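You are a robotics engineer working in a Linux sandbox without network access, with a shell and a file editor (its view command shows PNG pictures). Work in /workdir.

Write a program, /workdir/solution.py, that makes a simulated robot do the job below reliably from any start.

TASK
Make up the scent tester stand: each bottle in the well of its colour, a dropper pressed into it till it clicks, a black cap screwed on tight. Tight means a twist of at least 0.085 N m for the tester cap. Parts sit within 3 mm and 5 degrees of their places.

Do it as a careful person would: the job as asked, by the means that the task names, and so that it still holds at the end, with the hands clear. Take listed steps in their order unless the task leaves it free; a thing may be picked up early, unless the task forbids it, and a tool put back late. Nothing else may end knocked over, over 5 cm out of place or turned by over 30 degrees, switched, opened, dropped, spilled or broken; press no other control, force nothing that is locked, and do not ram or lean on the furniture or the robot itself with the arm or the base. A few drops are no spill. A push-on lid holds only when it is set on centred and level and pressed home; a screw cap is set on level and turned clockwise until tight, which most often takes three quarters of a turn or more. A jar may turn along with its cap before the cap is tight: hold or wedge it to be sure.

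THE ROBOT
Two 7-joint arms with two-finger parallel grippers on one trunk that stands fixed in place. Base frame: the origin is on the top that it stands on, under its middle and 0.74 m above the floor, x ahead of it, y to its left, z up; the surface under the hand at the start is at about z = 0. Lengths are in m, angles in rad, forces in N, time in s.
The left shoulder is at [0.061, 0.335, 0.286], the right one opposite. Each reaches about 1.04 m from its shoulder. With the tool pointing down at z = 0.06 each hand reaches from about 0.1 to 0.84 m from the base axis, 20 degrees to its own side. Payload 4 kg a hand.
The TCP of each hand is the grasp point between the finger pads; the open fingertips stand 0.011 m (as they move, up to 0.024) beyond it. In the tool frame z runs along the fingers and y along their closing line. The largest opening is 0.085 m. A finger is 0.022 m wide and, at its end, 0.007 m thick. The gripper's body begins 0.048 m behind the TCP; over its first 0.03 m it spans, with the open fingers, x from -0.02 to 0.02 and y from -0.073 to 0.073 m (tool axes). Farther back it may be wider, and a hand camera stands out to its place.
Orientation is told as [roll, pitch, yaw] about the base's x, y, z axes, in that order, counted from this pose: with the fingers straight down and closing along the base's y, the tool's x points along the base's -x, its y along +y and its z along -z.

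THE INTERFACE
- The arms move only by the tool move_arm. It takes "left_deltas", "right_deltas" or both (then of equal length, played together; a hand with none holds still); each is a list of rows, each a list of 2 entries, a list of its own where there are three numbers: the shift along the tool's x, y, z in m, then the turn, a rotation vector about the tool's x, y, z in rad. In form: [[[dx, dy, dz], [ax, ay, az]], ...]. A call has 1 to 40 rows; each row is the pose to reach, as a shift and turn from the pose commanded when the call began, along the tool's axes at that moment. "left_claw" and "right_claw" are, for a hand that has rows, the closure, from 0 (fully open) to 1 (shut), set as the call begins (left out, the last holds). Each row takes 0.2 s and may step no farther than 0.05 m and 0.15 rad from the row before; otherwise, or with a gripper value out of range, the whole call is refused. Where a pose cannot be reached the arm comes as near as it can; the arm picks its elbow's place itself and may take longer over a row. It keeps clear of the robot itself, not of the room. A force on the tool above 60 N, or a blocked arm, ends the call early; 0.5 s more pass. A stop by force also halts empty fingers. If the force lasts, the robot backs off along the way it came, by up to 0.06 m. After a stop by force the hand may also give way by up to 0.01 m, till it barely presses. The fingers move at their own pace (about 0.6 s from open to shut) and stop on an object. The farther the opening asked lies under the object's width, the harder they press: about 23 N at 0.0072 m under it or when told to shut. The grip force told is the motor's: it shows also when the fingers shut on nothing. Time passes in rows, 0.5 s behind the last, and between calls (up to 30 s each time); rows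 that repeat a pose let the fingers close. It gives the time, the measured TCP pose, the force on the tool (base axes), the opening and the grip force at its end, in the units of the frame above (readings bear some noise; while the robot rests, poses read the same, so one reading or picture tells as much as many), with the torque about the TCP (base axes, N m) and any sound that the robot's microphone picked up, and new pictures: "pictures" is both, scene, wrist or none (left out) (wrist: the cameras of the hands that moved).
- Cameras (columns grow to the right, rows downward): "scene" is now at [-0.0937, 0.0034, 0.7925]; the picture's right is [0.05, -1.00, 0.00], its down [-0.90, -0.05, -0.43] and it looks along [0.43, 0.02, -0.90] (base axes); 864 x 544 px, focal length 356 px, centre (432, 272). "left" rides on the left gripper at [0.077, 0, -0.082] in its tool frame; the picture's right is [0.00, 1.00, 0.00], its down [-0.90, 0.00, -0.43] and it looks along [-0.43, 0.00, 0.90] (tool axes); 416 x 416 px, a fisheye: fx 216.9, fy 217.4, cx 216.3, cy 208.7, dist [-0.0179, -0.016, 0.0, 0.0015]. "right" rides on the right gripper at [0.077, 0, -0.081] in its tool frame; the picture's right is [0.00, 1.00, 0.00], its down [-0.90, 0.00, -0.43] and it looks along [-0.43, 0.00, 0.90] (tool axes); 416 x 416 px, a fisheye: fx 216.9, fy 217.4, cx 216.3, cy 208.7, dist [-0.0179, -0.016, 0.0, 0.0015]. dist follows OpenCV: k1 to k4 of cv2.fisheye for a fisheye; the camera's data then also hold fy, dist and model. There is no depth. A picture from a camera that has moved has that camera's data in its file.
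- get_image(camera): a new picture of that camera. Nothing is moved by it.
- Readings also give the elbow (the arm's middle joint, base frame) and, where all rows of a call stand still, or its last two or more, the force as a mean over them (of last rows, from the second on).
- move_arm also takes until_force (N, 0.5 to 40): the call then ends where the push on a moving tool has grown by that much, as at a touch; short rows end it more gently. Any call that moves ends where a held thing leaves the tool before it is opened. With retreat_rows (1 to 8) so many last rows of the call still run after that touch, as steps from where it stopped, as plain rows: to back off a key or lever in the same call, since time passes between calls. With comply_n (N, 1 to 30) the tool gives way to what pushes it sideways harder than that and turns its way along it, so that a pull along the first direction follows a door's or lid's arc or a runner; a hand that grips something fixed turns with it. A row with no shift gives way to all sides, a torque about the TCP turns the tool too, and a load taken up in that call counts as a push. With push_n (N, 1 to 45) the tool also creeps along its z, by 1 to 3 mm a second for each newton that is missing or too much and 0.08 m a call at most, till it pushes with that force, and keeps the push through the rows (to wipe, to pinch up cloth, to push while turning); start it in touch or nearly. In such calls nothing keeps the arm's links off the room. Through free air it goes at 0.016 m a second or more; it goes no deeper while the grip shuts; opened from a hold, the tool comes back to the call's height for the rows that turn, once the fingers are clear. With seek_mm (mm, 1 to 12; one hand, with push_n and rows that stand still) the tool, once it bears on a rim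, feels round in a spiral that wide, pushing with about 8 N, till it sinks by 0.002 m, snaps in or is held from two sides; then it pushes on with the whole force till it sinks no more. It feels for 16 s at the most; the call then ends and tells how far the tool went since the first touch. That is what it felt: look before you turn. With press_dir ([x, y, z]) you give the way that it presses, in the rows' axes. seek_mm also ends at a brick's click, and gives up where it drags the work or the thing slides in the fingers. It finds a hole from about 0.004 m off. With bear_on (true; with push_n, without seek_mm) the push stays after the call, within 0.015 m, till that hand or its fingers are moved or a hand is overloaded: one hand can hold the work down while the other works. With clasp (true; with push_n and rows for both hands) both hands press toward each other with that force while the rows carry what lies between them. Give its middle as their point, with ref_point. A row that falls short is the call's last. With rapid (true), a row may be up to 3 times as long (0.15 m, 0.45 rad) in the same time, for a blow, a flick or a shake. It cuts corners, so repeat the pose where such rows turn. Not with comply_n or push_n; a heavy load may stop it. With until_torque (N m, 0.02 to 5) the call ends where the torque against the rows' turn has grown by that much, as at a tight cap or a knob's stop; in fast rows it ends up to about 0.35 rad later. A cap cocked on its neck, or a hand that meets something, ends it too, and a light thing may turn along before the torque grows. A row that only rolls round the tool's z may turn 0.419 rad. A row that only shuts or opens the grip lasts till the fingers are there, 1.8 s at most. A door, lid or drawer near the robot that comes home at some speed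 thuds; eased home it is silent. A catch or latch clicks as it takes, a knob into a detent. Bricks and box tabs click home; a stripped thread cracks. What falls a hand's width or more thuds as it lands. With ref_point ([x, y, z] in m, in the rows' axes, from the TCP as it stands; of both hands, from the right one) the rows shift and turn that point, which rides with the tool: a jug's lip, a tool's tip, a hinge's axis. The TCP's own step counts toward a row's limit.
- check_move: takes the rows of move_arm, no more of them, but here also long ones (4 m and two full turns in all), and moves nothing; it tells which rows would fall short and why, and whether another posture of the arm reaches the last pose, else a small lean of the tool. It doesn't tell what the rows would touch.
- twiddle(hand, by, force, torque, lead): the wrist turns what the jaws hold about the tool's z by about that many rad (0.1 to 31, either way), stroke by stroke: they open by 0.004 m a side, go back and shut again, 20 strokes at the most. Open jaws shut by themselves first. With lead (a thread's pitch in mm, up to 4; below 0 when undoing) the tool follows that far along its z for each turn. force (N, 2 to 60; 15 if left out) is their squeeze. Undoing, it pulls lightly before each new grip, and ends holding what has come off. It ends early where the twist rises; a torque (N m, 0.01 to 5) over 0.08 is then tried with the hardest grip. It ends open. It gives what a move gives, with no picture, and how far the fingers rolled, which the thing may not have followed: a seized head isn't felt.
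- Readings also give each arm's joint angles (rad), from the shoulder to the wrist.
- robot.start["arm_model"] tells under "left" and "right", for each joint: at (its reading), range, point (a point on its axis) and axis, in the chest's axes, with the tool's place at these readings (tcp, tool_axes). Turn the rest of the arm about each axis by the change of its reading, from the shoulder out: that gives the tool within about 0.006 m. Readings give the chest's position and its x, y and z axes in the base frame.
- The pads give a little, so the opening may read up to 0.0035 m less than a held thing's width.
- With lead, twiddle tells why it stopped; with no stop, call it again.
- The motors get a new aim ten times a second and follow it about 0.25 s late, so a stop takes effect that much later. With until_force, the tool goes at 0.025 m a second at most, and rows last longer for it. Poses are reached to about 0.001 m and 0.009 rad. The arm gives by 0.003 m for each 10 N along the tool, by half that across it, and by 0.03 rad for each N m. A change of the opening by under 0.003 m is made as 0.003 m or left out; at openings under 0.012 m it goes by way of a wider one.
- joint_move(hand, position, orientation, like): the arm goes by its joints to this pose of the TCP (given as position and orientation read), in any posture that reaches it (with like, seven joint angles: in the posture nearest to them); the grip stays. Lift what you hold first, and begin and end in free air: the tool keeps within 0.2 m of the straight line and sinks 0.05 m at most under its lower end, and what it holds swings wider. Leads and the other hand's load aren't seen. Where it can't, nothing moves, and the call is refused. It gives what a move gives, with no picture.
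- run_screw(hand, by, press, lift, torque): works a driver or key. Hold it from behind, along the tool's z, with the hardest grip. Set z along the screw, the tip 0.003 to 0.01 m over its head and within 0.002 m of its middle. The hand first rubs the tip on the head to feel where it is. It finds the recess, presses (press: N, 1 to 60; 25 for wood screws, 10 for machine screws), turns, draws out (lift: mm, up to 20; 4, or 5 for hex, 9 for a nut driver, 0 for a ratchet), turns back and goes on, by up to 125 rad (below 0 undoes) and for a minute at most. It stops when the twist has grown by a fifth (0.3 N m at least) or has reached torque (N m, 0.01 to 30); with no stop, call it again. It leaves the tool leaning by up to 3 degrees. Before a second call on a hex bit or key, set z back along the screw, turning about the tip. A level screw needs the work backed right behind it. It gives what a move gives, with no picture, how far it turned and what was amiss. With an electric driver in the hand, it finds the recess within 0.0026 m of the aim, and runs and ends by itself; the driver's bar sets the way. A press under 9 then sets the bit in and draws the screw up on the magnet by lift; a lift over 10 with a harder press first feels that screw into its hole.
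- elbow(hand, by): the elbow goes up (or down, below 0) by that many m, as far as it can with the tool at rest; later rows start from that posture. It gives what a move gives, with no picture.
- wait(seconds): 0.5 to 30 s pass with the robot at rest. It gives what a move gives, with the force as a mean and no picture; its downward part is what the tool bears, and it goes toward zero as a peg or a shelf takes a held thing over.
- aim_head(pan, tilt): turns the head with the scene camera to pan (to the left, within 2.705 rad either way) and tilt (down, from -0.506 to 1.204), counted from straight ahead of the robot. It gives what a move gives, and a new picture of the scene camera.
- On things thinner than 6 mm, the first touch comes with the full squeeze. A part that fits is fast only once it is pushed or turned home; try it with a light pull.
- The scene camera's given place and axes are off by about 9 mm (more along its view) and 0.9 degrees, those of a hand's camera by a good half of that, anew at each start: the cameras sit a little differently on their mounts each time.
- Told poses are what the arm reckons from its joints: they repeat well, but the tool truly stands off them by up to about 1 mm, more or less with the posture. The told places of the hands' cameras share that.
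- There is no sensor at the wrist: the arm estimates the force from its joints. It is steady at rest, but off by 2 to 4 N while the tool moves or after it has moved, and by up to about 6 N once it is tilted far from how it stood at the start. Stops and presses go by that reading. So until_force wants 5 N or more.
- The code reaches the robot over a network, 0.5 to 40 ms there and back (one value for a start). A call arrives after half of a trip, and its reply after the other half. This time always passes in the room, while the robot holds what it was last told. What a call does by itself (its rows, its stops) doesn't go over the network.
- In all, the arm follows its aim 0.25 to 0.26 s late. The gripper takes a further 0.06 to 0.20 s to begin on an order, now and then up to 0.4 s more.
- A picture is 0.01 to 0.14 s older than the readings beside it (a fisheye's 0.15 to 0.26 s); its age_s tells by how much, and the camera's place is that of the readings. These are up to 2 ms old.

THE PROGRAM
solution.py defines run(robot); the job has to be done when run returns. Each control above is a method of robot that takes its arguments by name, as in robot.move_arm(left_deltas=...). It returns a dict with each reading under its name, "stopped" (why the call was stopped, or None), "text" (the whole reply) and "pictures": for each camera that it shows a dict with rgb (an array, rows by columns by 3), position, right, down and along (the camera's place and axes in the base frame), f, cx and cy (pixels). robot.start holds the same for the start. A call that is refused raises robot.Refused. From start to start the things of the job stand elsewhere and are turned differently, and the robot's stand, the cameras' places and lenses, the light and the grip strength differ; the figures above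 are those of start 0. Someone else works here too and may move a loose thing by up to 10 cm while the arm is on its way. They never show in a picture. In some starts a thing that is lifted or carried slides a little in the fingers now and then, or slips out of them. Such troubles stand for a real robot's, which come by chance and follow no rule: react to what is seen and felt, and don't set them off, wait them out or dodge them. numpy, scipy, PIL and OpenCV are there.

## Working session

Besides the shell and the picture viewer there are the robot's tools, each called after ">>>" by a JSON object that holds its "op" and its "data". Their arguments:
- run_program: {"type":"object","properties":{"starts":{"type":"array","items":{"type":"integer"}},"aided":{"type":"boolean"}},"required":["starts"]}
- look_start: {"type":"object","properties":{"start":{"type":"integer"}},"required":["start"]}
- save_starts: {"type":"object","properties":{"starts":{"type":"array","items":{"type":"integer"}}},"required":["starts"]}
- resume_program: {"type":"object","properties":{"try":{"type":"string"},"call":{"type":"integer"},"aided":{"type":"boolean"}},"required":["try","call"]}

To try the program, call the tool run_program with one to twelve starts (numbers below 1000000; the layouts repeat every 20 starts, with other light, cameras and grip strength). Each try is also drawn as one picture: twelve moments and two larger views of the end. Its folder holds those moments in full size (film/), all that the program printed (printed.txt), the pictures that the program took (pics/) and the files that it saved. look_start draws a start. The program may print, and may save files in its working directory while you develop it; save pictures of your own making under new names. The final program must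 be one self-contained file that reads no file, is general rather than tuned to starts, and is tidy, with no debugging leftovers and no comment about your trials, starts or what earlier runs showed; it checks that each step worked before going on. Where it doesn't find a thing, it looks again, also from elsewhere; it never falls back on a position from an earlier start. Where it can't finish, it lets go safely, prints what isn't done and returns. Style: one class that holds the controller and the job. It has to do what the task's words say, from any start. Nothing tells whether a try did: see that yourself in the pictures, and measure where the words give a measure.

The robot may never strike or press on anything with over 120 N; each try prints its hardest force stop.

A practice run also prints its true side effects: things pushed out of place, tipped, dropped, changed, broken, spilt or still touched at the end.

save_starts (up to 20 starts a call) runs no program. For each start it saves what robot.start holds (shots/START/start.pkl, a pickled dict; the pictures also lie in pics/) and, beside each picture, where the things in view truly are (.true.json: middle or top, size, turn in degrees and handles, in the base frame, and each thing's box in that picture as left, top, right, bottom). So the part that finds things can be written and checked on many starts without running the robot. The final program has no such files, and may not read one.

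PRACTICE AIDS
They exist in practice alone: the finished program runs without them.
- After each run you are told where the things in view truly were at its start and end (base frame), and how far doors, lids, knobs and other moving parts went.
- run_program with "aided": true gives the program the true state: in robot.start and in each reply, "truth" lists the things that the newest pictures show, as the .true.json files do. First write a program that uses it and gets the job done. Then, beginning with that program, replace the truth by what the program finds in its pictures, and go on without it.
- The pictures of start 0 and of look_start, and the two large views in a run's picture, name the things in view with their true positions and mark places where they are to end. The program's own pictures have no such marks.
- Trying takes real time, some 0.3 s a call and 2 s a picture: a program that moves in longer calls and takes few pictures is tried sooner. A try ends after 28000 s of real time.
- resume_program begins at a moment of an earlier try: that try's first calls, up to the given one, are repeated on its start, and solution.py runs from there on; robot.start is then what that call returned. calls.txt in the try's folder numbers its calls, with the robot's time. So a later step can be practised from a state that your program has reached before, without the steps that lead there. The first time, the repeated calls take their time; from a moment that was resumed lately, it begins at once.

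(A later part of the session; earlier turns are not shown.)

```bash
cd /workdir; cat src/d_vision.py
```

```text
    # Seeing

    def look(self, camera):
        """A new picture, taken at rest."""
        self.command('wait', seconds=0.5)
        return self.shade(self.view(camera, self.robot.get_image(camera=camera)['pictures'][camera]))

    def view(self, camera, picture):
        """A picture with its camera, its edges, and which of its pixels show more than the robot."""
        told = shift(picture['position'])
        told[:3, :3] = Rotation.from_matrix(np.array([picture[axis] for axis in ('right', 'down', 'along')]).T).as_matrix()
        rgb = np.asarray(picture['rgb'], np.float32)
        view = Data(camera=camera, pose=told, colour=np.log(rgb + 8), edges=edge_field(rgb), dist=None,
                    focal=np.array([picture['f'], picture.get('fy', picture['f'])]),
                    centre=np.array([picture['cx'], picture['cy']]))
        view.grey, view.clear = view.colour.mean(2), 1
        if camera in HANDS:
            view.tool, view.opening = self.pose(camera), self.width(camera)
            view.pose = view.tool @ self.mounts.setdefault(camera, inv(view.tool) @ told)
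            view.dist = np.r_[picture['dist'][::-1], 1]
            view.clear = rays(view) @ view.pose[:3, 2] > 0.52
        view.clear = view.clear * cover(view, self.robot_blocks(camera))
        view.soft = blur(view.edges * view.clear[..., None], 1.2)
        return view

    def robot_blocks(self, camera):
        """The parts of the robot that may stand in a camera's way."""
        blocks = []
        for hand in HANDS:
            balls = np.vstack([finger_balls(self.width(hand)), body_balls(self.width(hand))])
            balls = placed([self.pose(hand)], balls[balls[:, 2] > -0.085] if hand == camera else balls)[0]
            if hand != camera:
                balls = np.vstack([balls, self.link_balls(hand, [self.posture(hand)])[0] + (0, 0, 0, 0.008)])
            blocks += ball_blocks(balls) + [block(self.pose(hand) @ shift(-0.07 * Z), (0.02, 0.06, 0.02))]
        return blocks + ([] if camera in HANDS else self.columns())

    def find_table(self, view):
        """Finds the table's far left corner, behind which the walls stand."""
        step = 0.005
        xs, ys = np.arange(-0.3, 1, step), np.arange(-0.85, 1, step)
        pixels = project(view, plane_grid(xs, ys, 0))
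        grey = sample(blur(view.grey, 1), pixels)
        clear = cv2.erode(sample(view.clear, pixels), np.ones((5, 5))) > 0.99

        def far_edge(axis, places, part):
            edge = np.minimum(np.abs(np.gradient(grey, axis=axis)) / 0.04, 1) * clear
            edge, seen = np.moveaxis(edge, axis, 0)[:, part], np.moveaxis(clear, axis, 0)[:, part]
            profile = spread(edge, 3, 1).sum(1) / (seen.sum(1) + 20)
            size = round(TABLE[axis] / step)
            return places[size + (profile[size:] * spread(profile, 13, 1)[:-size, 0]).argmax()]

        left = far_edge(1, ys, np.abs(xs - 0.3) < 0.35)
        self.corner = (far_edge(0, xs, np.abs(np.abs(ys - left + TABLE[1] / 2) - 0.44) < 0.14), left)

    def find_card(self, view):
        """Finds the instruction card by its edges and the lines that are printed on it."""
        half, height = CARD.width / 2, CARD.height
        across = np.array([(0, y, z) for y in np.linspace(-half, half, 30) for z in (0, 0.008, 0.138, 0.267)])
        upward = np.array([(0, y, z) for y in (-half, -0.067, 0.067, half) for z in np.linspace(0.01, 0.26, 30)])
        slopes = [np.minimum(np.abs(np.gradient(blur(view.grey, 0.7), axis=axis)) / 0.03, 1) for axis in (0, 1)]
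        level, plumb = (blur(np.maximum(slopes[axis] - slopes[1 - axis], 0) * view.clear, 1.5) for axis in (0, 1))
        back, left = self.corner
        offsets = plane_grid(back - CARD.setback + np.arange(-0.06, 0.06, 0.005),
                             left - TABLE[1] / 2 + np.arange(-0.25, 0.25, 0.005), 0).reshape(-1, 1, 3)
        best = 0
        for yaw in np.arange(-0.16, 0.17, 0.02):
            pose = self.card_pose(0, 0, yaw)
            score = (sample(level, project(view, moved(pose, across) + offsets)).mean(1)
                     + sample(plumb, project(view, moved(pose, upward) + offsets)).mean(1))
            if score.max() > best:
                best, self.card = score.max(), shift(offsets[score.argmax(), 0]) @ pose

    def shade(self, view):
        """Marks where a hand's view shows the table, and how it differs from a bare table."""
        view.pose = view.tool @ self.mounts[view.camera]
        view.rays, eye = rays(view), view.pose[:3, 3]
        view.range = np.float32(eye[2] / np.maximum(-view.rays[..., 2], 1e-3))
        ground = eye[:2] + view.rays[..., :2] * view.range[..., None]
        on_table = (np.abs(ground - self.corner + np.array(TABLE) / 2) < np.array(TABLE) / 2 - 0.035).all(2)
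        behind = block(self.card @ turn(-CARD.lean * Y) @ shift(0.14 * X), (0.12, CARD.width / 2, 0), 0.012)
        view.table = view.clear * on_table * cover(view, self.room()[2:] + [behind])
        view.white = np.median(view.colour[view.table > 0 if view.table.any() else view.clear > 0], axis=0)
        view.tone = tones(view.colour - view.white, view.table)
        view.pale = np.float32((view.tone.mean(2) > -0.75) & (np.ptp(view.tone, axis=2) < 0.3))
        pale = cv2.erode(view.pale * view.clear, np.ones((5, 5)))
        view.detail = (view.grey - blur(view.grey * pale, 1.5) / (blur(pale, 1.5) + 1e-3)) * pale
        return view

    def locate(self, fixture, views):
        """Searches the views for the stand or the board; gives its pose, or None."""
        step, edges = 0.004, top_edges(fixture)
        grid = plane_grid(*[edge - np.arange(0, size, step)[::-1] for edge, size in zip(self.corner, TABLE)],
                          2 * fixture.half[2])
        total, weight = 0, 1e-3
        for view in views:
            seen = view.table * (1 if fixture is STAND else cover(view, self.stand_blocks(), 0.008))
            pixels = project(view, grid)
            trust = sample(seen, pixels) * (0.3 / norm(grid - view.pose[:3, 3], axis=2)) ** 6
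            total = total + trust * (sample(norm(view.tone, axis=2), pixels).clip(0, 0.5) - 0.25)
            weight = weight + trust
        beyond = (np.abs(plane_grid(*[step * np.arange(-45, 46)] * 2, 0)) - fixture.half).max(2)
        pattern = np.float32(beyond < 0) - 0.5 * ((beyond > 0.006) & (beyond < 0.018))
        gains = np.array([cv2.filter2D(total / weight, -1, cv2.warpAffine(
            pattern, cv2.getRotationMatrix2D((45, 45), degrees, 1), pattern.shape), borderType=cv2.BORDER_CONSTANT)
                          for degrees in range(0, 180, 3)])
        index, row, column = np.unravel_index(gains.argmax(), gains.shape)
        pose = flat(*grid[row, column, :2], np.radians(3 * index))
        views = sorted(views, key=lambda view: 2 * norm(view.pose[:3, 3] - pose[:3, 3]) - agreement(view, pose, edges)[1])
        best = max((align(view, pose @ turn(angle * Z), edges, 14) for view, angle in product(views[:2], (0, np.pi))),
                   key=lambda found: found.score * found.share)
        return best.pose if best.score * best.share > 0.3 else None

    def stand_blocks(self, but_well=None):
        """The stand and what has been set into it."""
        blocks = [block(self.stand @ shift(STAND.half[2] * Z), STAND.half)]
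        for well, level in enumerate(self.level):
            if level and well != but_well:
                blocks += [block(self.seat(well, 0.0335), (0.015, 0.015, 0.0335)),
                           block(self.seat(well, 0.07), (0.007, 0.007, PARTS[KINDS[level - 1]].top - 0.076), 0.006)]
        return blocks

    def board_blocks(self):
        return [] if self.board is None else [block(self.board @ shift(BOARD.half[2] * Z), BOARD.half)]

    def held_blocks(self):
        return [block(self.pose(hand) @ held.offset, PARTS[held.kind].half)
                for hand, held in self.held.items() if held is not None]

    def calibrate(self, hand, views):
        """Finds how the hand's camera truly sits on its mount, from views of the stand and the fingers."""
        def sight(view, edges, pose, loose):
            return view, edges, lambda numbers: (view.pose @ inv(nudge(numbers)) @ inv(view.pose)
                                                 @ pose @ flat(*numbers[6:] * loose))

        for slide, fingers in ((18, False), (3, True)):
            sights = [sight(view, top_edges(STAND), self.stand, 1) for view in views]
            for view in views if fingers else ():
                unmasked = Data(**vars(view) | {'clear': np.ones_like(view.clear), 'soft': blur(view.edges, 1.2)})
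                sights.append(sight(unmasked, pad_edges(view.opening), view.tool, 0))
            numbers = fit(sights, [0.008] * 3 + [0.015] * 3 + [0.02] * 3, (4, 3, 2, 1.5), slide)
            scores = [agreement(view, place(numbers), edges)[0] for view, edges, place in sights]
            self.mounts[hand], self.stand = self.mounts[hand] @ nudge(numbers), self.stand @ flat(*numbers[6:])
            for view in views:
                view.pose = view.tool @ self.mounts[hand]
        if not views or np.median(scores[:len(views)]) < 0.6:
            raise RuntimeError(f'the {hand} camera does not show the stand where it should be')

    def look_at(self, target, height, hands=HANDS, roll=None):
        """A picture of a place on the table from a hand's camera, as a list that is empty if none gets there."""
        run = self.viewpoint(target, height, hands, roll)
        if run is None:
            return []
        self.attempt(run)
        if self.held[run.hand] is None:
            self.set_opening(run.hand, WIDEST)
        return [self.look(run.hand)]

    def get_bearings(self):
        """Finds the walls, the card and the stand, tunes the hands' cameras and maps the table."""
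        view = self.view('scene', self.command('aim_head', pan=0.0, tilt=1.12)['pictures']['scene'])
        self.find_table(view)
        self.find_card(view)
        middle = self.corner[1] - TABLE[1] / 2
        spots = [(0.42, 0.34), (0.17, 0.36), (0.4, 0), (0.17, 0), (0.17, -0.36), (0.42, -0.34)]
        views = [view for x, y in spots for view in self.look_at((x, middle + y), 0.25)]
        self.stand = self.locate(STAND, views)
        if self.stand is None:
            raise RuntimeError('the stand was not found')
        for hand in HANDS:
            way = -np.sign(self.posture(hand)[6])
            close = [view for roll, height in ((-2.2, 0.23), (-0.8, 0.16), (0.8, 0.23), (2.2, 0.16))
                     for view in self.look_at(self.stand[:2, 3], height, [hand], way * roll)]
            self.calibrate(hand, close)
            views += close
        self.take_stock(views)

    def take_stock(self, views):
        """Reads the card's place, the board's, the wells' colours and the loose things from the views."""
        cards = [align(self.shade(view), self.card, card_edges(), 20) for view in views[:6]]
        card = max(cards, key=lambda found: found.score * found.share)
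        self.card = card.pose if card.score * card.share > 0.15 else self.card
        views = [self.shade(view) for view in views]
        self.board = self.locate(BOARD, views)
        views.sort(key=lambda view: agreement(view, self.stand, top_edges(STAND))[1])
        field = plane_grid(np.linspace(-0.021, 0.021, 9), np.linspace(-0.008, 0.008, 5), 2 * STAND.half[2])
        self.tags = unit(np.median([[hue(view, moved(self.stand, field + (*tag, 0))) for tag in TAGS]
                                    for view in views[-3:]], axis=0))
        for view in views:
            self.map_table(view)

    def look_over(self, spot):
        for view in self.look_at(spot, 0.18):
            self.inspect(view)

    def survey(self, kind):
        """Searches the table from near by until a thing of the kind turns up."""
        middle = self.corner[1] - TABLE[1] / 2
        spots = np.array(list(product((0.1, 0.29, 0.48), middle + np.arange(-2, 3) * 0.22)))
        spots += self.random.uniform(-0.04, 0.04, 2)
        for spot in [self.last_place, *spots[np.argsort(norm(spots - self.last_place, axis=1))]]:
            self.look_over(spot)
            if any(thing.kind == kind and self.open_wells(thing) for thing in self.things):
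                return

    def forget(self, thing):
        self.things = [other for other in self.things if other is not thing]

    def note(self, view, sighting, thing):
        """Enters a sighting of a thing, and takes its pixels out of the view."""
        kind, pose = sighting.kind, sighting.pose
        if kind == 'bottle':
            thing.clues = thing.clues + label_clue(view, pose)
            thing.well = self.well_for(thing.clues)
        elif kind == 'cap':
            thing.clues = thing.clues + mouth_clue(view, pose)
            pose = pose @ turn(np.pi * X) if pose[:3, 2] @ thing.clues < 0 else pose
        else:
            thing.clues = thing.clues / 2 + pose[:3, 2] * sighting.lead / sighting.distance ** 2
            pose = settle(view, kind, thing.pose).pose if unit(thing.clues) @ pose[:3, 2] < 0.7 else pose
        if sighting.distance < max(thing.distance, 0.3):
            thing.pose, thing.distance = pose, sighting.distance
        self.things = [other for other in self.things if other is not thing and gaps(
            np.r_[other.pose[:3, 3], 0.002], [block(pose, PARTS[kind].half)]) > 0] + [thing]
        rest = 1 - silhouette(view, kind, pose)
        view.free = view.free * cv2.erode(rest, np.ones((5, 5)))
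        view.clear, view.detail = view.clear * rest, view.detail * cv2.erode(rest, np.ones((5, 5)))
        view.seen.append(thing)

    def well_for(self, colour):
        return int((self.tags @ colour).argmax()) if norm(colour) > 0.1 else None

    def review(self, view, thing):
        """Looks whether a known thing is still where it was."""
        kind, distance = thing.kind, norm(thing.pose[:3, 3] - view.pose[:3, 3])
        if (distance > SIGHT or not among(thing, self.things) or among(thing, view.seen)
                or showing(view, view.clear, kind, thing.pose) < 0.6):
            return
        if kind == 'dropper':
            sighting = recognise(view, [kind], project(view, thing.pose[:3, 3]))
        else:
            sighting = settle(view, kind, thing.pose, int(view.focal[0] * 0.006 / distance))
        if sighting.worth > PARTS[kind].least[0]:
            self.note(view, sighting, thing)
        elif distance < max(1.1 * thing.distance, 0.3) and showing(view, view.free, kind, thing.pose) > 0.9:
            self.forget(thing)

    def discover(self, view, pixel, kinds):
        """Tries what could stand or lie at a pixel, and enters the best fit if it is good."""
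        if not sample(view.free, pixel):
            return
        best = recognise(view, kinds, pixel)
        kind, pose = best.kind, best.pose
        known = [thing for thing in self.things if thing.kind == kind and norm(thing.pose[:3, 3] - pose[:3, 3]) < 0.011]
        if (best.worth > PARTS[kind].least[0 if known else 1] and best.distance < SIGHT
                and showing(view, view.free, kind, pose) > (0.85 if kind == 'dropper' else 0.65)):
            self.note(view, best, known[0] if known else self.new_thing(kind, pose))

    def new_thing(self, kind, pose, clues=np.zeros(3)):
        return Data(kind=kind, pose=pose, distance=np.inf, clues=clues, well=self.well_for(clues))

    def map_table(self, view):
        """Brings the list of loose things up to date with a view; gives those that it shows."""
        view.seen = []
        view.free = (view.table * (view.range < SIGHT + 0.04) * cv2.erode(view.clear, np.ones((9, 9)), borderValue=0)
                     * cover(view, self.stand_blocks() + self.board_blocks() + self.held_blocks(), 0.002))
        things = sorted(self.things, key=lambda thing: norm(thing.pose[:3, 3] - view.pose[:3, 3]))
        for thing in things:
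            if thing.kind != 'dropper':
                self.review(view, thing)
        for pixel in dark_seeds(view):
            self.discover(view, pixel, ('bottle', 'cap'))
        for pixel in pale_seeds(view):
            self.discover(view, pixel, ('dropper',))
        for thing in things:
            if thing.kind == 'dropper':
                self.review(view, thing)
        return view.seen

    def check_held(self, hand, views):
        """Finds how far the thing has slid between the fingers; gives its pose as the last view shows it.

        One view cannot tell all ways of sliding apart, so it is first of all read for a slide downward.
        """
        held, tool = self.held[hand], self.pose(hand)
        down = turn(np.arctan2(-tool[2, 0], -tool[2, 2]) * Y)

        def place(view, numbers):
            return (shift(numbers[2:] * (view.camera != hand)) @ tool
                    @ shift(moved(down, (numbers[0], 0, numbers[1]))) @ held.offset)

        spreads = np.array((0.002, 0.004, 0.001, 0.001, 0.001))
        tried = np.array(list(product(np.arange(-4, 5) * 0.001, np.arange(-4, 8) * 0.0015, [0], [0], [0])))
        plain = (len(views) > 1) | (tried[:, 0] == 0)
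        scores = 0.06 * plain - 0.01 * ((tried / spreads) ** 2).sum(1)
        for view in views:
            edges = outline(held.kind, view, tool @ held.offset)
            for index, numbers in enumerate(tried):
                pixels, normals, lengths = drawn(view, place(view, numbers), edges)
                scores[index] += response(view.soft, pixels, normals) @ lengths / lengths.sum()
        start = tried[scores.argmax()]
        if len(views) == 1 and plain[scores.argmax()]:
            spreads[0] /= 100
        numbers = start + fit([(view, held.kind, lambda numbers, view=view: place(view, start + numbers))
                               for view in views], spreads / 2, (2.5, 1.5, 1))
        poses = [place(view, numbers) for view in views]
        scores = [agreement(view, pose, outline(held.kind, view, pose)) for view, pose in zip(views, poses)]
        numbers *= 0 if np.mean(scores, axis=0).min() < 0.3 else 0.5 if norm(numbers[:2]) < 0.0028 else 1
        own, last = place(views[0], numbers), place(views[-1], numbers)
        held.offset = inv(tool) @ own
        return last

    def follow(self, fixture, pose, view):
        """The pose of the stand or the board as a view shows it; looks for it anew if it has been moved."""
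        view = masked(view, self.stand_blocks()[fixture is STAND:] + self.held_blocks() + self.columns())
        edges = top_edges(fixture)
        if agreement(view, pose, edges)[1] < 0.35 or norm(pose[:3, 3] - view.pose[:3, 3]) > SIGHT:
            return pose
        found = align(view, pose, np.vstack([edges, foot_edges(fixture, view, pose)]), 3, doubt=0.0005).pose
        if np.greater([agreement(view, found, part)[0] for part in (edges, edges[edges[:, 3] == 0])], fixture.least).all():
            return found
        return self.locate(fixture, [near for roll in (-1.5, 1.5) for near in self.look_at(pose[:2, 3], 0.27, roll=roll)])

    def follow_stand(self, view):
        pose = self.follow(STAND, self.stand, view)
        if pose is None:
            raise RuntimeError('the stand is not where it was')
        self.stand = pose

    def inspect(self, view):
        """Brings all that stands on the table up to date with a view; gives the loose things that it shows."""
        self.follow_stand(view)
        if self.board is not None:
            self.board = self.follow(BOARD, self.board, view)
        return self.map_table(view)
```

```bash
cd /workdir; cat src/e_plan.py
```

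```text
    # Planning

    def doubt(self, hand, pose):
        """The cost of a pose like one that has failed before."""
        return sum(hand == tried and np.abs(pose - before).max() < 0.04 for tried, before in self.failed)

    @staticmethod
    def squeeze(poses, opening, blocks):
        """The cost of how closely the hand passes the obstacles on its way down."""
        way = [shift(height * Z) @ poses[-1] for height in (0, 0.012, 0.03, 0.06)] + [poses[0]]
        gap = min(gaps(placed(way, finger_balls(opening)), blocks).min(),
                  gaps(placed(way, body_balls(opening)), blocks).min() - 0.003)
        return 50 * max(0.012 - gap, 0) if gap > 0.0005 else np.inf

    @staticmethod
    def sunk(tool, bite, opening, width):
        """The tool pushed on till its tips are a bite past its origin or near the table; else None."""
        tool = tool @ shift((bite - tip_reach(width)) * Z)
        back = max(0.0015 - lowest_tip(tool, (opening, width)), 0) / -tool[2, 2]
        return tool @ shift(-back * Z) if bite - back > 0.0025 else None

    def plain_grips(self, thing):
        """Grips round the thing's middle, from any side and at any lean; a skew grip turns it square."""
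        part, upright = PARTS[thing.kind], is_upright(thing.pose)
        anchor = thing.pose[:3, 3] + (0.009 * Z if upright and thing.kind == 'bottle' else 0)
        yaw = rest_yaw(thing.pose)
        for quarter, skew, lean in product(range(4), (0, 0.3, -0.3, 0.6, -0.6), (0, 0.26, -0.26, 0.52, -0.52, 0.73, -0.73)):
            width, length = 2 * np.array(part.half)[[0, 0] if upright else [2, 0] if quarter % 2 else [0, 2]]
            tool = shift(anchor) @ turn((yaw + quarter * np.pi / 2 + skew) * Z) @ DOWN @ turn(lean * Y)
            for spare, cost in ((0.022, 0), (0.01, 0.25)):
                opening = width * np.cos(skew) + length * abs(np.sin(skew)) + spare
                pose = self.sunk(tool @ shift(0.009 * np.sin(lean) * X), part.bite, opening, width)
                if pose is not None and opening < WIDEST:
                    yield Data(tool=pose, offset=inv(pose) @ slid(thing.pose, (0, 0, skew)), opening=opening,
                               width=width, cost=cost + 0.9 * abs(lean) + 6 * abs(skew) + (width > length), passable=False)

    def foot_grips(self, thing):
        """Grips across the foot of a lying thing that leave its head free for the other hand."""
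        part = PARTS[thing.kind]
        taker = hand_balls(part.openings[0])
        for flip, pitch in product((0, np.pi), (0, 0.22, -0.18, 0.44, 0.66)):
            local = (shift((part.edge - 0.005 * abs(np.tan(pitch))) * Z) @ ACROSS @ turn(pitch * Y)
                     @ shift(-0.011 * X) @ turn(flip * Z))
            meeting = inv(local @ shift((part.bite - tip_reach(part.foot_width)) * Z)) @ inv(shift(part.reach * Z) @ ALONG)
            if gaps(placed([meeting], taker), ball_blocks(body_balls(part.foot_width))).min() < 0.002:
                continue
            for roll, opening in product((0,) if thing.kind == 'bottle' else (0, 0.2, -0.2), part.openings):
                rolled = thing.pose @ turn(roll * Z)
                pose = self.sunk(rolled @ local, part.bite, opening, part.foot_width)
                if pose is not None:
                    cost = (0.9 * abs(pitch) + 1.6 * abs(roll) + 0.25 * (opening < part.openings[0])
                            + flip * (0.12 if thing.kind == 'dropper' else 0.03))
                    yield Data(tool=pose, offset=inv(pose) @ rolled, opening=opening, width=part.foot_width,
                               cost=cost, passable=True)

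    def open_wells(self, thing):
        """The wells that are ready for this thing."""
        ready = [well for well, level in enumerate(self.level) if level == KINDS.index(thing.kind)]
        return [well for well in ready if thing.kind != 'bottle' or well == thing.well]

    def insertion_poses(self, kind, offset, well, spin):
        return approach(self.seat(well, PARTS[kind].seat) @ turn(spin * Z) @ inv(offset), 0.034)

    def insertion(self, hand, kind, offset, wells):
        """The best way for a hand to set what it holds into one of the wells, or None."""
        best = None
        count = 4 if kind == 'bottle' else 12
        for well in wells:
            blocks = self.clutter(but_well=well)
            for spin in np.arange(count) * 2 * np.pi / count:
                poses = self.insertion_poses(kind, offset, well, spin)
                run = self.stations(hand, poses)
                if run is None:
                    continue
                run.well, run.spin = well, spin
                run.cost += self.squeeze(poses, PARTS[kind].head_width + 0.01, blocks) + self.doubt(hand, poses[-1])
                run.cost += 0.1 * abs(run.postures[-1, 6] + SIDE[hand] * (kind == 'cap'))
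                if run.cost < (best.cost if best else np.inf):
                    best = run
        return best

    def takers(self, thing, known):
        """For each hand, the well to which it had best take this thing when it is handed it."""
        wells = self.open_wells(thing)
        offset = shift(PARTS[thing.kind].reach * Z) @ ALONG
        for hand, well in product(HANDS, wells):
            if (hand, well) not in known:
                known[hand, well] = self.insertion(hand, thing.kind, offset, [well])
        return {hand: min((Data(well=well, cost=known[hand, well].cost - (known[OTHER[hand], well] is None))
                           for well in wells if known[hand, well]), key=lambda way: way.cost, default=None)
                for hand in HANDS}

    def choose(self, things):
        """The best plan to bring one of the things to its well, or at least to a better place; or None."""
        known, plans = {}, []
        for thing in things:
            upright = is_upright(thing.pose)
            takers = self.takers(thing, known)
            blocks = self.clutter(but_thing=thing)
            grips = list(self.plain_grips(thing)) + ([] if upright else list(self.foot_grips(thing)))
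            best = None
            for grip in sorted(grips, key=lambda grip: grip.cost + 4 * (not upright and not grip.passable)):
                direct = grip.passable or (upright and thing.kind == 'bottle')
                if best and best.cost < grip.cost + 4 * (not direct) - 1:
                    break
                poses = approach(grip.tool, 0.048 if upright else 0.033)
                cost = grip.cost + self.squeeze(poses, grip.opening, blocks)
                for run in (self.stations(hand, poses) for hand in HANDS if cost < np.inf):
                    if run is None:
                        continue
                    if grip.passable:
                        goal = takers[OTHER[run.hand]]
                    else:
                        goal = direct and self.insertion(run.hand, thing.kind, grip.offset, self.open_wells(thing))
                    total = cost + run.cost + self.doubt(run.hand, grip.tool) + (goal.cost if goal else 5)
                    if best is None or total < best.cost:
                        best = Data(thing=thing, grip=grip, run=run, cost=total, well=goal.well if goal else None)
            plans += [best] if best else []
        return min(plans, key=lambda plan: plan.cost, default=None)

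    def meeting(self, giver):
        """Runs for both hands to pass a thing in the air, over a free part of the table."""
        held, taker = self.held[giver], OTHER[giver]
        part, blocks, best = PARTS[held.kind], self.clutter(), None
        rise = np.pi / 4 - np.arcsin(held.offset[2, 2]) / 2
        for x, y, yaw in product((0.32, 0.39), (0, -0.08, 0.08), (0, 0.35, -0.35)):
            pose = flat(x, y, yaw + SIDE[taker] * np.pi / 2, 0.165) @ turn((np.pi / 2 - rise) * Y)
            give = pose @ inv(held.offset)
            giving = self.stations(giver, [give, give @ shift(-0.07 * Z)])
            below = gaps(np.array([x, y, 0.02, 0]), blocks)
            for flip in (0, np.pi) if giving else ():
                offset = shift(part.reach * Z) @ turn(flip * Z) @ ALONG
                take = pose @ inv(offset)
                taking = self.stations(taker, [take @ shift(-0.06 * Z), take])
                if taking is None or gaps(placed([give, take], body_balls(0.045)), blocks).min() < 0.015:
                    continue
                cost = (giving.cost + taking.cost + 0.3 * abs(yaw) + 4 * max(0.06 - below, 0)
                        + self.doubt(giver, give) + self.doubt(taker, take))
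                if best is None or cost < best.cost:
                    best = Data(giving=giving, taking=taking, offset=offset, cost=cost)
        if best is None:
            raise RuntimeError('the hands find no place to meet')
        return best

    def resting_place(self, hand):
        """A run that lays the held thing on a free spot in reach of both hands; a bottle upright if it can be."""
        held = self.held[hand]
        blocks, best = self.clutter(), None
        axis = held.offset[:3, 2]
        angle = np.arctan2(axis[0], -axis[2])
        if abs(axis[1]) > 0.7:
            lean = 0.0
        elif held.kind == 'bottle' and abs(angle) < 0.85:
            lean = angle
        else:
            lean = min((angle + np.pi / 2, angle - np.pi / 2, angle - 1.5 * np.pi, angle + 1.5 * np.pi),
                       key=lambda value: abs(value - 0.05))
        tool = DOWN @ turn(np.clip(lean, -0.75, 0.95) * Y)
        pose = tool @ held.offset
        lowest = min(moved(pose, rims(held.kind)[:, :3])[:, 2].min(), lowest_tip(tool, (held.width,)))
        tool = shift(np.r_[-pose[:2, 3], 0.001 - lowest]) @ tool
        spots = [(x, y) for x, y in product(np.arange(0.2, 0.5, 0.03), np.arange(-0.27, 0.28, 0.03))
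                 if all(0.26 < norm(arm.shoulder[:2] - (x, y)) < 0.67 for arm in self.arms.values())]
        room = gaps(np.c_[spots, np.tile((0.01, 0), (len(spots), 1))], blocks)
        for index, yaw in product(np.argsort(-room)[:6], np.arange(8) * np.pi / 4):
            poses = approach(flat(*spots[index], yaw) @ tool, 0.02)
            run = self.stations(hand, poses)
            if run is not None:
                run.cost += self.squeeze(poses, held.width + 0.015, blocks) - 10 * min(room[index], 0.08)
                run.cost += self.doubt(hand, poses[-1])
                best = run if run.cost < (best.cost if best else np.inf) else best
        if best is None:
            raise RuntimeError(f'there is no free spot for the {held.kind}')
        return best

    def viewpoint(self, target, height, hands=HANDS, roll=None):
        """A run to where a hand's camera looks down on the target, with the wrist near a given roll."""
        blocks, best = self.room(), None
        for hand, yaw in product(hands, np.arange(12) * np.pi / 6):
            tool = flat(*target, yaw, height) @ DOWN @ shift(-0.04 * X)
            offset = tool[:2, 3] - self.arms[hand].shoulder[:2]
            for nearest in (0.22, 0.3):
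                change = np.clip(norm(offset), nearest, 0.62) - norm(offset)
                pose = shift(np.r_[unit(offset) * change, 0]) @ tool
                run = self.stations(hand, [pose])
                if run is None or gaps(placed([pose], body_balls(WIDEST)), blocks).min() < 0.025:
                    continue
                run.cost += 8 * abs(change) + (0 if roll is None else abs(run.postures[0, 6] - roll))
                best = run if best is None or run.cost < best.cost else best
        return best
```

```bash
cd /workdir; cat src/f_job.py; cat dev/log.py dev/stress.py dev/build.sh
```

```text
    # The job

    def attempt(self, run, meeting=False):
        """Travels to a run, which counts as failed until it has been carried out."""
        self.trying = (run.hand, run.poses[-1])
        self.travel(run, meeting)

    def go_on(self, run, index):
        """Moves to just above a run's end, if the hand is still about at this pose of it; tells whether it was."""
        offset, rotation = between(self.pose(run.hand), run.poses[index])
        if norm(offset) > (0.015 if index else 0.04) or norm(rotation) > 0.3:
            return False
        self.trying = (run.hand, run.poses[-1])
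        if not self.can_reach(run.hand, *run.poses[index:]):
            raise RuntimeError(f'the {run.hand} arm does not reach far enough')
        self.reach(run.hand, *run.poses[index:2])
        return True

    def candidates(self, kind):
        """The known things of a kind that a well is waiting for; searches if there are none."""
        for searching in (False, True):
            if searching:
                self.survey(kind)
            things = [thing for thing in self.things if thing.kind == kind and self.open_wells(thing)]
            if things:
                return things
        raise RuntimeError(f'no {kind} was found')

    def next_plan(self, kind):
        """The plan for the next thing of a kind; if all are hemmed in, for one that is in the way."""
        things = self.candidates(kind)
        plan = self.choose(things)
        if plan is None:
            place = things[self.random.integers(len(things))].pose[:3, 3]
            self.look_over(place[:2])
            plan = (self.choose(self.candidates(kind))
                    or self.choose([thing for thing in self.things if norm(thing.pose[:3, 3] - place) < 0.06]))
        if plan is None:
            raise RuntimeError(f'there is no free grip on any {kind}')
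        return plan

    def close_in(self, kind):
        """Brings a hand over a thing, looking from high and from low; gives the plan for it."""
        plan = self.next_plan(kind)
        for _ in range(6):
            hand, thing, seen = plan.run.hand, plan.thing, []
            self.attempt(plan.run)
            self.set_opening(hand, plan.grip.opening)
            for index in (0, 1):
                seen += self.inspect(self.look(hand))
                plan = (among(thing, self.things) and self.choose([thing])) or self.next_plan(kind)
                if plan.thing is not thing or plan.run.hand != hand or not self.go_on(plan.run, index):
                    break
                self.set_opening(hand, plan.grip.opening)
            else:
                if among(thing, seen) or self.doubt(hand, plan.grip.tool):
                    return plan
                self.forget(thing)
                self.lost = thing.pose[:2, 3]
                raise RuntimeError(f'the {thing.kind} cannot be seen from the {hand} hand')
        raise RuntimeError(f'no hand got over a {kind}')

    def feel_to(self, hand, goal):
        """Moves the open hand round a thing; a single stop by force may be the arm's own doing."""
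        if self.glide(hand, goal, until_force=10):
            self.reach(hand, goal, until_force=10)

    def pick(self, plan):
        hand, grip, thing = plan.run.hand, plan.grip, plan.thing
        self.lost = thing.pose[:2, 3]
        self.feel_to(hand, grip.tool)
        width = self.set_opening(hand, 0)
        self.forget(thing)
        if abs(width - grip.width) > (0.0012 if grip.passable and thing.kind == 'dropper' else 0.005):
            self.set_opening(hand, max(grip.opening, width + 0.006))
            raise RuntimeError(f'the grip on the {thing.kind} is {width * 1000:.1f} mm wide')
        self.lost = None
        self.held[hand] = Data(kind=thing.kind, clues=thing.clues, well=plan.well, passable=grip.passable,
                               offset=grip.offset, width=width, tries=0)
        self.reach(hand, plan.run.poses[0])
        self.check_held(hand, [self.look(hand)])

    def set_down(self, hand):
        held, run = self.held[hand], self.resting_place(hand)
        self.attempt(run)
        self.inspect(self.look(hand))
        if self.squeeze(run.poses, held.width + 0.015, self.clutter()) == np.inf:
            raise RuntimeError(f'the spot for the {held.kind} is taken')
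        for _ in range(2):
            self.glide(hand, run.poses[2], until_force=8)
        pose = rested(held.kind, self.pose(hand) @ held.offset)
        self.let_go(hand, held.width + 0.015)
        self.things.append(self.new_thing(held.kind, pose, held.clues if held.kind == 'bottle' else 5 * pose[:3, 2]))
        self.reach(hand, run.poses[0])
        self.inspect(self.look(hand))

    def hand_over(self, giver):
        """Passes the held thing to the other hand, which takes it by its head."""
        taker, held = OTHER[giver], self.held[giver]
        part, meeting = PARTS[held.kind], self.meeting(giver)
        self.attempt(meeting.giving)
        self.attempt(meeting.taking, meeting=True)
        self.set_opening(taker, part.openings[0])
        goal = self.check_held(giver, [self.look(giver), self.look(taker)]) @ inv(meeting.offset)
        for _ in range(3):
            self.reach(taker, goal @ shift(-0.02 * Z))
            self.feel_to(taker, goal)
            width = self.set_opening(taker, 0)
            if abs(width - part.head_width) < 0.0012:
                break
            self.set_opening(taker, part.openings[0])
            goal = goal @ shift(np.sign(part.head_width - width) * 0.0025 * Z)
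        else:
            raise RuntimeError(f'the {taker} hand got no proper hold on the {held.kind}')
        self.held[taker] = Data(**vars(held) | {'passable': False, 'offset': meeting.offset, 'width': width, 'tries': 0})
        self.let_go(giver, part.openings[0])
        self.reach(giver, meeting.giving.poses[1])
        self.check_held(taker, [self.look(taker), self.look(giver)])

    def line_up(self, hand, well):
        """Holds the thing just above its place, as freshly seen; gives the pose at which it is in."""
        held = self.held[hand]
        for _ in range(3):
            run = self.insertion(hand, held.kind, held.offset, [well])
            if run is None:
                break
            self.attempt(run)
            for index in (0, 1):
                view = self.look(hand)
                self.check_held(hand, [view])
                self.follow_stand(view)
                run.poses = self.insertion_poses(held.kind, held.offset, well, run.spin)
                if not self.go_on(run, index):
                    break
            else:
                return run.poses[2]
        raise RuntimeError(f'the {hand} hand cannot get over well {well + 1}')

    def sink(self, hand, goal):
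        """Lowers the held thing till it bears; gives how far above the goal it has stopped."""
        for _ in range(2):
            if self.pose(hand)[2, 3] - goal[2, 3] > PARTS[self.held[hand].kind].slack:
                self.glide(hand, shift(-0.009 * Z) @ goal, until_force=7)
        return self.pose(hand)[2, 3] - goal[2, 3]

    def lower(self, hand, goal):
        """Lowers the thing into its place; if it lands on the rim, hops round in a spiral till it goes in."""
        held = self.held[hand]
        slack, height = PARTS[held.kind].slack, self.sink(hand, goal)
        if held.kind == 'cap' and height > 0.02:
            held.offset, held.well = held.offset @ turn(np.pi * X), None
            raise RuntimeError('the cap is held upside down')
        for probe in PROBES:
            if height > slack:
                aim = shift(moved(turn(heading(goal[:3, 0]) * Z), probe)) @ goal
                self.glide(hand, shift(0.004 * Z) @ self.pose(hand), shift((height + 0.004) * Z) @ aim)
                height = self.sink(hand, aim)
        if not -0.0075 < height <= slack:
            raise RuntimeError(f'the {held.kind} does not go into its place')

    def click_in(self, hand):
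        """Presses the dropper till it snaps in; in between, a loosened grip lets it right itself."""
        held = self.held[hand]
        for force in (18, 24, 32):
            self.press(hand, force, rows=8)
            if 'snap' in self.sounds:
                return
            self.set_opening(hand, held.width + 0.004)
            self.set_opening(hand, 0)
        held.well = None
        raise RuntimeError('the dropper did not click')

    def free_roll(self, hand, well, way):
        """How far the hand can roll one way over a well, up to a stroke's length."""
        pose, blocks = self.pose(hand), self.clutter(but_well=well) + self.arm_blocks(OTHER[hand])
        for angle in np.arange(0.1, 2.05, 0.1):
            if (gaps(placed([pose @ turn(way * angle * Z)], body_balls(0.04)), blocks).min() < 0.004
                    or abs(self.posture(hand)[6] + SIDE[hand] * way * angle) > 2.5):
                break
        return angle - 0.1

    def stroke(self, hand, well, way):
        """Rolls the open hand back, then turns the cap on (way 1) or back (way -1) as far as there is room."""
        self.glide(hand, self.pose(hand) @ turn(-way * self.free_roll(hand, well, -way) * Z))
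        options = {'torque': CAP_TORQUE, 'lead': CAP_LEAD_MM} if way > 0 else {'torque': 4 * CAP_TORQUE}
        reply = self.command('twiddle', hand=hand, by=way * max(self.free_roll(hand, well, way), 0.5), force=20, **options)
        if self.width(hand) < PARTS['cap'].head_width / 2:
            self.lost = self.pose(hand)[:2, 3]
            raise RuntimeError('the cap has fallen off its bottle')
        return max(abs(reply['fingers rolled']), 0.4), 'torque asked' in reply['text']

    def run_down(self, hand, well):
        """Starts the gripped cap on its thread and turns it till it withstands two strokes; gives the angle."""
        self.press(hand, 5, rows=3)
        turned, tight = self.free_roll(hand, well, 1), 0
        self.glide(hand, self.pose(hand) @ turn(turned * Z), push_n=5)
        self.let_go(hand, PARTS['cap'].head_width + 0.01)
        while turned < CAP_TURN[1] and tight < 2:
            angle, resists = self.stroke(hand, well, 1)
            turned, tight = turned + angle, (tight + 1) * resists
        return turned

    def screw_cap(self, hand, well):
        """Screws the cap on; one that binds too early or never is turned back and started anew."""
        least, most = CAP_TURN
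        turned = self.run_down(hand, well)
        if least < turned < most:
            return
        while turned > -1:
            turned -= self.stroke(hand, well, -1)[0]
        self.set_opening(hand, 0)
        if not least < self.run_down(hand, well) < most:
            self.faults.append(f'the cap in well {well + 1} is not properly tight')

    def insert(self, hand):
        kind, well = self.held[hand].kind, self.held[hand].well
        goal = self.line_up(hand, well)
        self.sounds = ''
        self.lower(hand, goal)
        if kind == 'dropper':
            self.click_in(hand)
        elif kind == 'cap':
            self.screw_cap(hand, well)
        self.let_go(hand, PARTS[kind].head_width + 0.01)
        self.level[well] += 1

    def advance(self, kind):
        """Takes the next step toward setting in a thing of the kind."""
        hand = next((hand for hand in HANDS if self.held[hand] is not None), None)
        if hand is None:
            return self.pick(self.close_in(kind))
        held = self.held[hand]
        held.tries += 1
        if held.well is None or held.tries > 3:
            return self.set_down(hand)
        return self.hand_over(hand) if held.passable else self.insert(hand)

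    def recover(self):
        """Draws the hands apart and up, and looks at the place where a thing may have been lost."""
        close = norm(self.pose('left')[:3, 3] - self.pose('right')[:3, 3]) < 0.08
        for hand in HANDS:
            if close and self.held[hand] is None:
                self.set_opening(hand, max(self.width(hand), 0.028))
                self.glide(hand, self.pose(hand) @ shift(-0.06 * Z))
        for hand in HANDS:
            self.rise(hand)
        if self.lost is not None:
            self.last_place, self.lost = self.lost, None
            self.look_over(self.last_place)

    def persist(self, step, done, patience):
        """Repeats a step until it is done or patience is at an end; setbacks use it up faster."""
        while patience > 0 and not done():
            patience -= 1
            self.trying = None
            try:
                self.recover()
                step()
            except (RuntimeError, self.robot.Refused) as setback:
                print(f'Setback at {self.state["t"]:.0f} s: {setback}')
                self.failed += [self.trying] if self.trying else []
                patience -= 3
        return done()

    def finish(self):
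        """Puts down what the hands still hold and takes them out of the way."""
        for hand in HANDS:
            if self.held[hand] is not None:
                self.set_down(hand)
        for hand in HANDS:
            self.park(hand)
        self.finished = True

    def work(self):
        if self.persist(self.get_bearings, lambda: self.tags is not None, 16):
            for level, kind in enumerate(KINDS):
                self.persist(lambda: self.advance(kind), lambda: level not in self.level, 90)
        self.persist(self.finish, lambda: self.finished, 16)
        self.faults += [f'well {well + 1} lacks its {", ".join(KINDS[level:])}'
                        for well, level in enumerate(self.level) if level < len(KINDS)]
        for fault in self.faults:
            print(f'Not done: {fault}.')


def run(robot):
    TesterStand(robot).work()


import pickle, sys, traceback, time
NAMES = ['jasmine', 'orange', 'apple', 'peony', 'sandalwood']


def kind_of(n):
    return 'cap' if 'cap' in n else 'dropper' if 'insert' in n else 'bottle' if n.split()[0] in NAMES else None


def mm(v):
    return (np.array(v) * 1000).round(1).tolist()


class Logged(TesterStand):
    """dev only: logs views and calls"""
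    def __init__(self, robot):
        super().__init__(robot)
        self.log, self.calls, self.truth, self.known = [], [], robot.start.get('truth'), {}
        self.out = open('trace.txt', 'w')
        self.setbacks = 0

    def say(self, *a):
        print(f'{self.state["t"]:7.1f}', *a, file=self.out, flush=True)

    def command(self, control, **k):
        t0 = self.state['t']
        try:
            return super().command(control, **k)
        finally:
            o = self.state
            if control != 'wait':
                hand = k.get('hand') or ('left' if 'left_deltas' in k else 'right')
                extra = [l[:110] for l in o.get('text', '').split('\n') if not l.startswith(('left', 'right', 'chest', 'head', 't:', 'truth', 'picture')) and len(l) < 450]
                dq = '' if 'like' not in k else 'dq %.2f' % np.abs(np.array(k['like']) - self.posture(hand)).max()
                f = sys._getframe(1); names = []
                while f and len(names) < 4:
                    names.append(f.f_code.co_name); f = f.f_back
                self.say('  ', '<'.join(names[:3]), hand[0], 'dt %.1f' % (o['t'] - t0), np.round(o[hand + '_position'], 4).tolist(), 'w', o[hand + '_grip_width'],
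                         'F', o[hand + '_contact_force'], 'q', np.round(self.posture(hand), 2).tolist(), dq,
                         {a: round(float(b), 2) for a, b in k.items() if a in ('by', 'until_force', 'push_n', 'seek_mm')} or '', extra or '')

    def look(self, camera):
        self.command('wait', seconds=0.5)
        o = self.robot.get_image(camera=camera)
        self.truth = o.get('truth')
        self.known.update({t['name']: t for t in self.truth or [] if kind_of(t['name']) not in ('cap', 'dropper')})
        view = self.shade(self.view(camera, o['pictures'][camera]))
        f = sys._getframe(1)
        view.truth, view.index = self.truth, len(self.log)
        self.log.append(dict(camera=camera, tag=f.f_code.co_name, up=f.f_back.f_code.co_name, truth=self.truth,
                             picture={k: v for k, v in o['pictures'][camera].items() if k != 'rgb'},
                             png=cv2.imencode('.png', o['pictures'][camera]['rgb'])[1].tobytes(),
                             state={k: v for k, v in self.state.items() if k not in ('pictures', 'truth', 'text')},
                             held={h: v and dict(vars(v)) for h, v in self.held.items()}, level=list(self.level),
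                             things=[dict(vars(t)) for t in self.things], stand=self.stand, board=self.board, tags=self.tags, card=self.card,
                             mounts={k: v.copy() for k, v in self.mounts.items()}, trying=self.trying))
        self.say('LOOK', len(self.log) - 1, camera, f.f_code.co_name)
        return view

    def true_of(self, kind, place):
        ts = [t for t in list(self.known.values()) + (self.truth or []) if kind_of(t['name']) == kind]
        return min(ts, key=lambda t: norm(np.array(t['centre']) - place), default=None)

    def check_held(self, hand, views):
        held = self.held[hand]; before = held.offset.copy()
        pose = super().check_held(hand, views)
        want = self.pose(hand) @ held.offset; t = self.true_of(held.kind, want[:3, 3])
        err = t and mm(self.pose(hand)[:3, :3].T @ (np.array(t['centre']) - want[:3, 3]))
        self.say('HELD', hand, held.kind, len(views), 'change', mm(held.offset[:3, 3] - before[:3, 3]), 'err', err,
                 'tilt %.1f' % np.degrees(np.arccos(np.clip(want[2, 2], -1, 1))), t and t['tilt'])
        return pose

    def follow(self, fixture, pose, view):
        n = len(self.log)
        new = super().follow(fixture, pose, view)
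        if new is None or len(self.log) > n or norm(new[:3, 3] - pose[:3, 3]) > 0.004:
            self.say('FOLLOW', 'stand' if fixture is STAND else 'board', view.index, new is not None and mm(new[:3, 3] - pose[:3, 3]))
        return new

    def lower(self, hand, goal):
        held = self.held[hand]; t = self.true_of(held.kind, (self.pose(hand) @ held.offset)[:3, 3])
        st = next((s for s in self.known.values() if 'stand' in s['name']), None)
        if t and st:
            target = moved(flat(*st['centre'][:2], np.radians(st['yaw'])), (*WELLS[held.well], 0))
            if held.kind != 'bottle':
                target = np.array(self.true_of('bottle', target)['centre'])
            then = np.array(self.log[-1]['state'][hand + '_position'])
            self.say('AIM', held.kind, t['name'], 'well', held.well, 'miss', mm((np.array(t['centre']) + goal[:3, 3] - then - target)[:2]), 'tilt', t['tilt'])
        try:
            super().lower(hand, goal)
        finally:
            self.say('LOWERED', held.kind, 'height', mm(self.pose(hand)[2, 3] - goal[2, 3]))

    def insert(self, hand):
        kind, well = self.held[hand].kind, self.held[hand].well
        super().insert(hand)
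        self.say('SEATED', kind, well)

    def pick(self, plan):
        th = plan.thing; t = self.true_of(th.kind, th.pose[:3, 3])
        self.say('PICK', th.kind, t and t['name'], 'well', th.well, 'err', t and mm(th.pose[:3, :3].T @ (np.array(t['centre']) - th.pose[:3, 3])), 'clues', np.round(th.clues, 2).tolist(),
                 'yaw %.0f' % np.degrees(heading(th.pose[:3, 0 if is_upright(th.pose) else 2])), t and t['yaw'])
        super().pick(plan)

    def take_stock(self, views):
        super().take_stock(views)
        self.say('STOCK', [(k, sum(t.kind == k for t in self.things)) for k in KINDS], sorted(t.well for t in self.things if t.well is not None),
                 'false', [(t.kind, mm(t.pose[:2, 3])) for t in self.things if self.known and min(norm(np.array(u['centre']) - t.pose[:3, 3]) for e in self.log for u in e['truth'] if kind_of(u['name']) == t.kind) > 0.008])

    def forget(self, thing):
        if sys._getframe(1).f_code.co_name != 'pick':
            t = self.true_of(thing.kind, thing.pose[:3, 3])
            self.say('FORGET', thing.kind, mm(thing.pose[:2, 3]), 'true off', t and round(norm(np.array(t['centre']) - thing.pose[:3, 3]) * 1000))
        super().forget(thing)

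    def choose(self, things):
        plan = super().choose(things)
        if plan is None:
            self.say('NOPLAN', [(t.kind, mm(t.pose[:2, 3])) for t in things])
            return plan
        g = plan.grip
        self.say('PLAN', plan.thing.kind, plan.thing.pose[:3, 3].round(3).tolist(), plan.run.hand, 'well', plan.well, 'cost %.2f' % plan.cost,
                 'lean %.0f' % np.degrees(np.arccos(min(1, -g.tool[2, 2]))), 'open', round(g.opening, 3), 'pass', g.passable, 'off', g.offset[:3, 3].round(4).tolist())
        return plan

    def persist(self, step, done, tries):
        def traced():
            try:
                step()
            except Exception as e:
                self.say('SETBACK', repr(e)[:150], [f.name for f in traceback.extract_tb(e.__traceback__)][2:])
                self.setbacks += 1
                if self.setbacks > 18:
                    raise KeyboardInterrupt
                raise
        return super().persist(traced, done, tries)

    def work(self):
        try:
            super().work()
        except KeyboardInterrupt:
            pass
        finally:
            pickle.dump(dict(log=self.log, start={k: v for k, v in self.robot.start.items() if k != 'pictures'}, corner=self.corner, card=self.card), open('log.pkl', 'wb'))
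            print('END t', self.state['t'], 'level', self.level, 'pics', len(self.log))


def run(robot):
    Logged(robot).work()


class Stress(Logged):
    """dev only: drops things, spoils aims and fakes failures to exercise the recoveries"""
    n = {'bottle': 0, 'dropper': 0, 'cap': 0}
    picks = {'bottle': 0, 'dropper': 0, 'cap': 0}
    runs = clicks = 0
    short = False

    def coin(self):
        return int(self.robot.start['left_position'][0] * 1e4) % 2

    def line_up(self, hand, well):
        goal = super().line_up(hand, well); kind = self.held[hand].kind
        self.n[kind] += 1
        size = {('dropper', 3): .0025, ('cap', 3): .0033}.get((kind, self.n[kind]), 0)
        if size:
            a = self.state['t'] * 7.3; d = size * np.array([np.cos(a), np.sin(a), 0])
            self.say('SPOIL', kind, mm(d)); goal = shift(d) @ goal
            self.glide(hand, shift(.034 * Z) @ goal)
        return goal

    def pick(self, plan):
        super().pick(plan)
        hand, kind = plan.run.hand, plan.thing.kind
        self.picks[kind] += 1
        if (kind, self.picks[kind]) in (('bottle', 3), ('dropper', 2), ('dropper', 5), ('cap', 3)):
            self.glide(hand, shift(-(0.04 + 0.06 * (self.state['t'] * 3.7 % 1)) * Z) @ self.pose(hand))
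            held = self.held[hand]
            self.say('DROP', kind, mm(self.pose(hand)[:3, 3]))
            self.let_go(hand, held.width + 0.008)
            self.held[hand] = held
            self.set_opening(hand, 0)

    def click_in(self, hand):
        self.clicks += 1
        if self.clicks == 2:
            self.say('FORCED REGRIP')
            self.set_opening(hand, self.held[hand].width + 0.004)
            self.set_opening(hand, 0)
        super().click_in(hand)

    def stroke(self, hand, well, way):
        angle, resists = super().stroke(hand, well, way)
        return (angle / 2, True) if self.short else (angle, resists)

    def run_down(self, hand, well):
        self.runs += 1
        self.short = self.runs == 1 and self.coin()
        turned = super().run_down(hand, well)
        self.say('RUN DOWN', round(turned, 1), self.short)
        short, self.short = self.short, False
        return 16.01 if self.runs == 1 and not short else turned


def run(robot):
    Stress(robot).work()
#!/bin/bash
# build.sh out [addon...]
cd /workdir; out=$1; shift
cat src/a_head.py src/b_optics.py src/c_motion.py src/d_vision.py src/e_plan.py src/f_job.py "$@" > $out
python3 -m py_compile $out
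```

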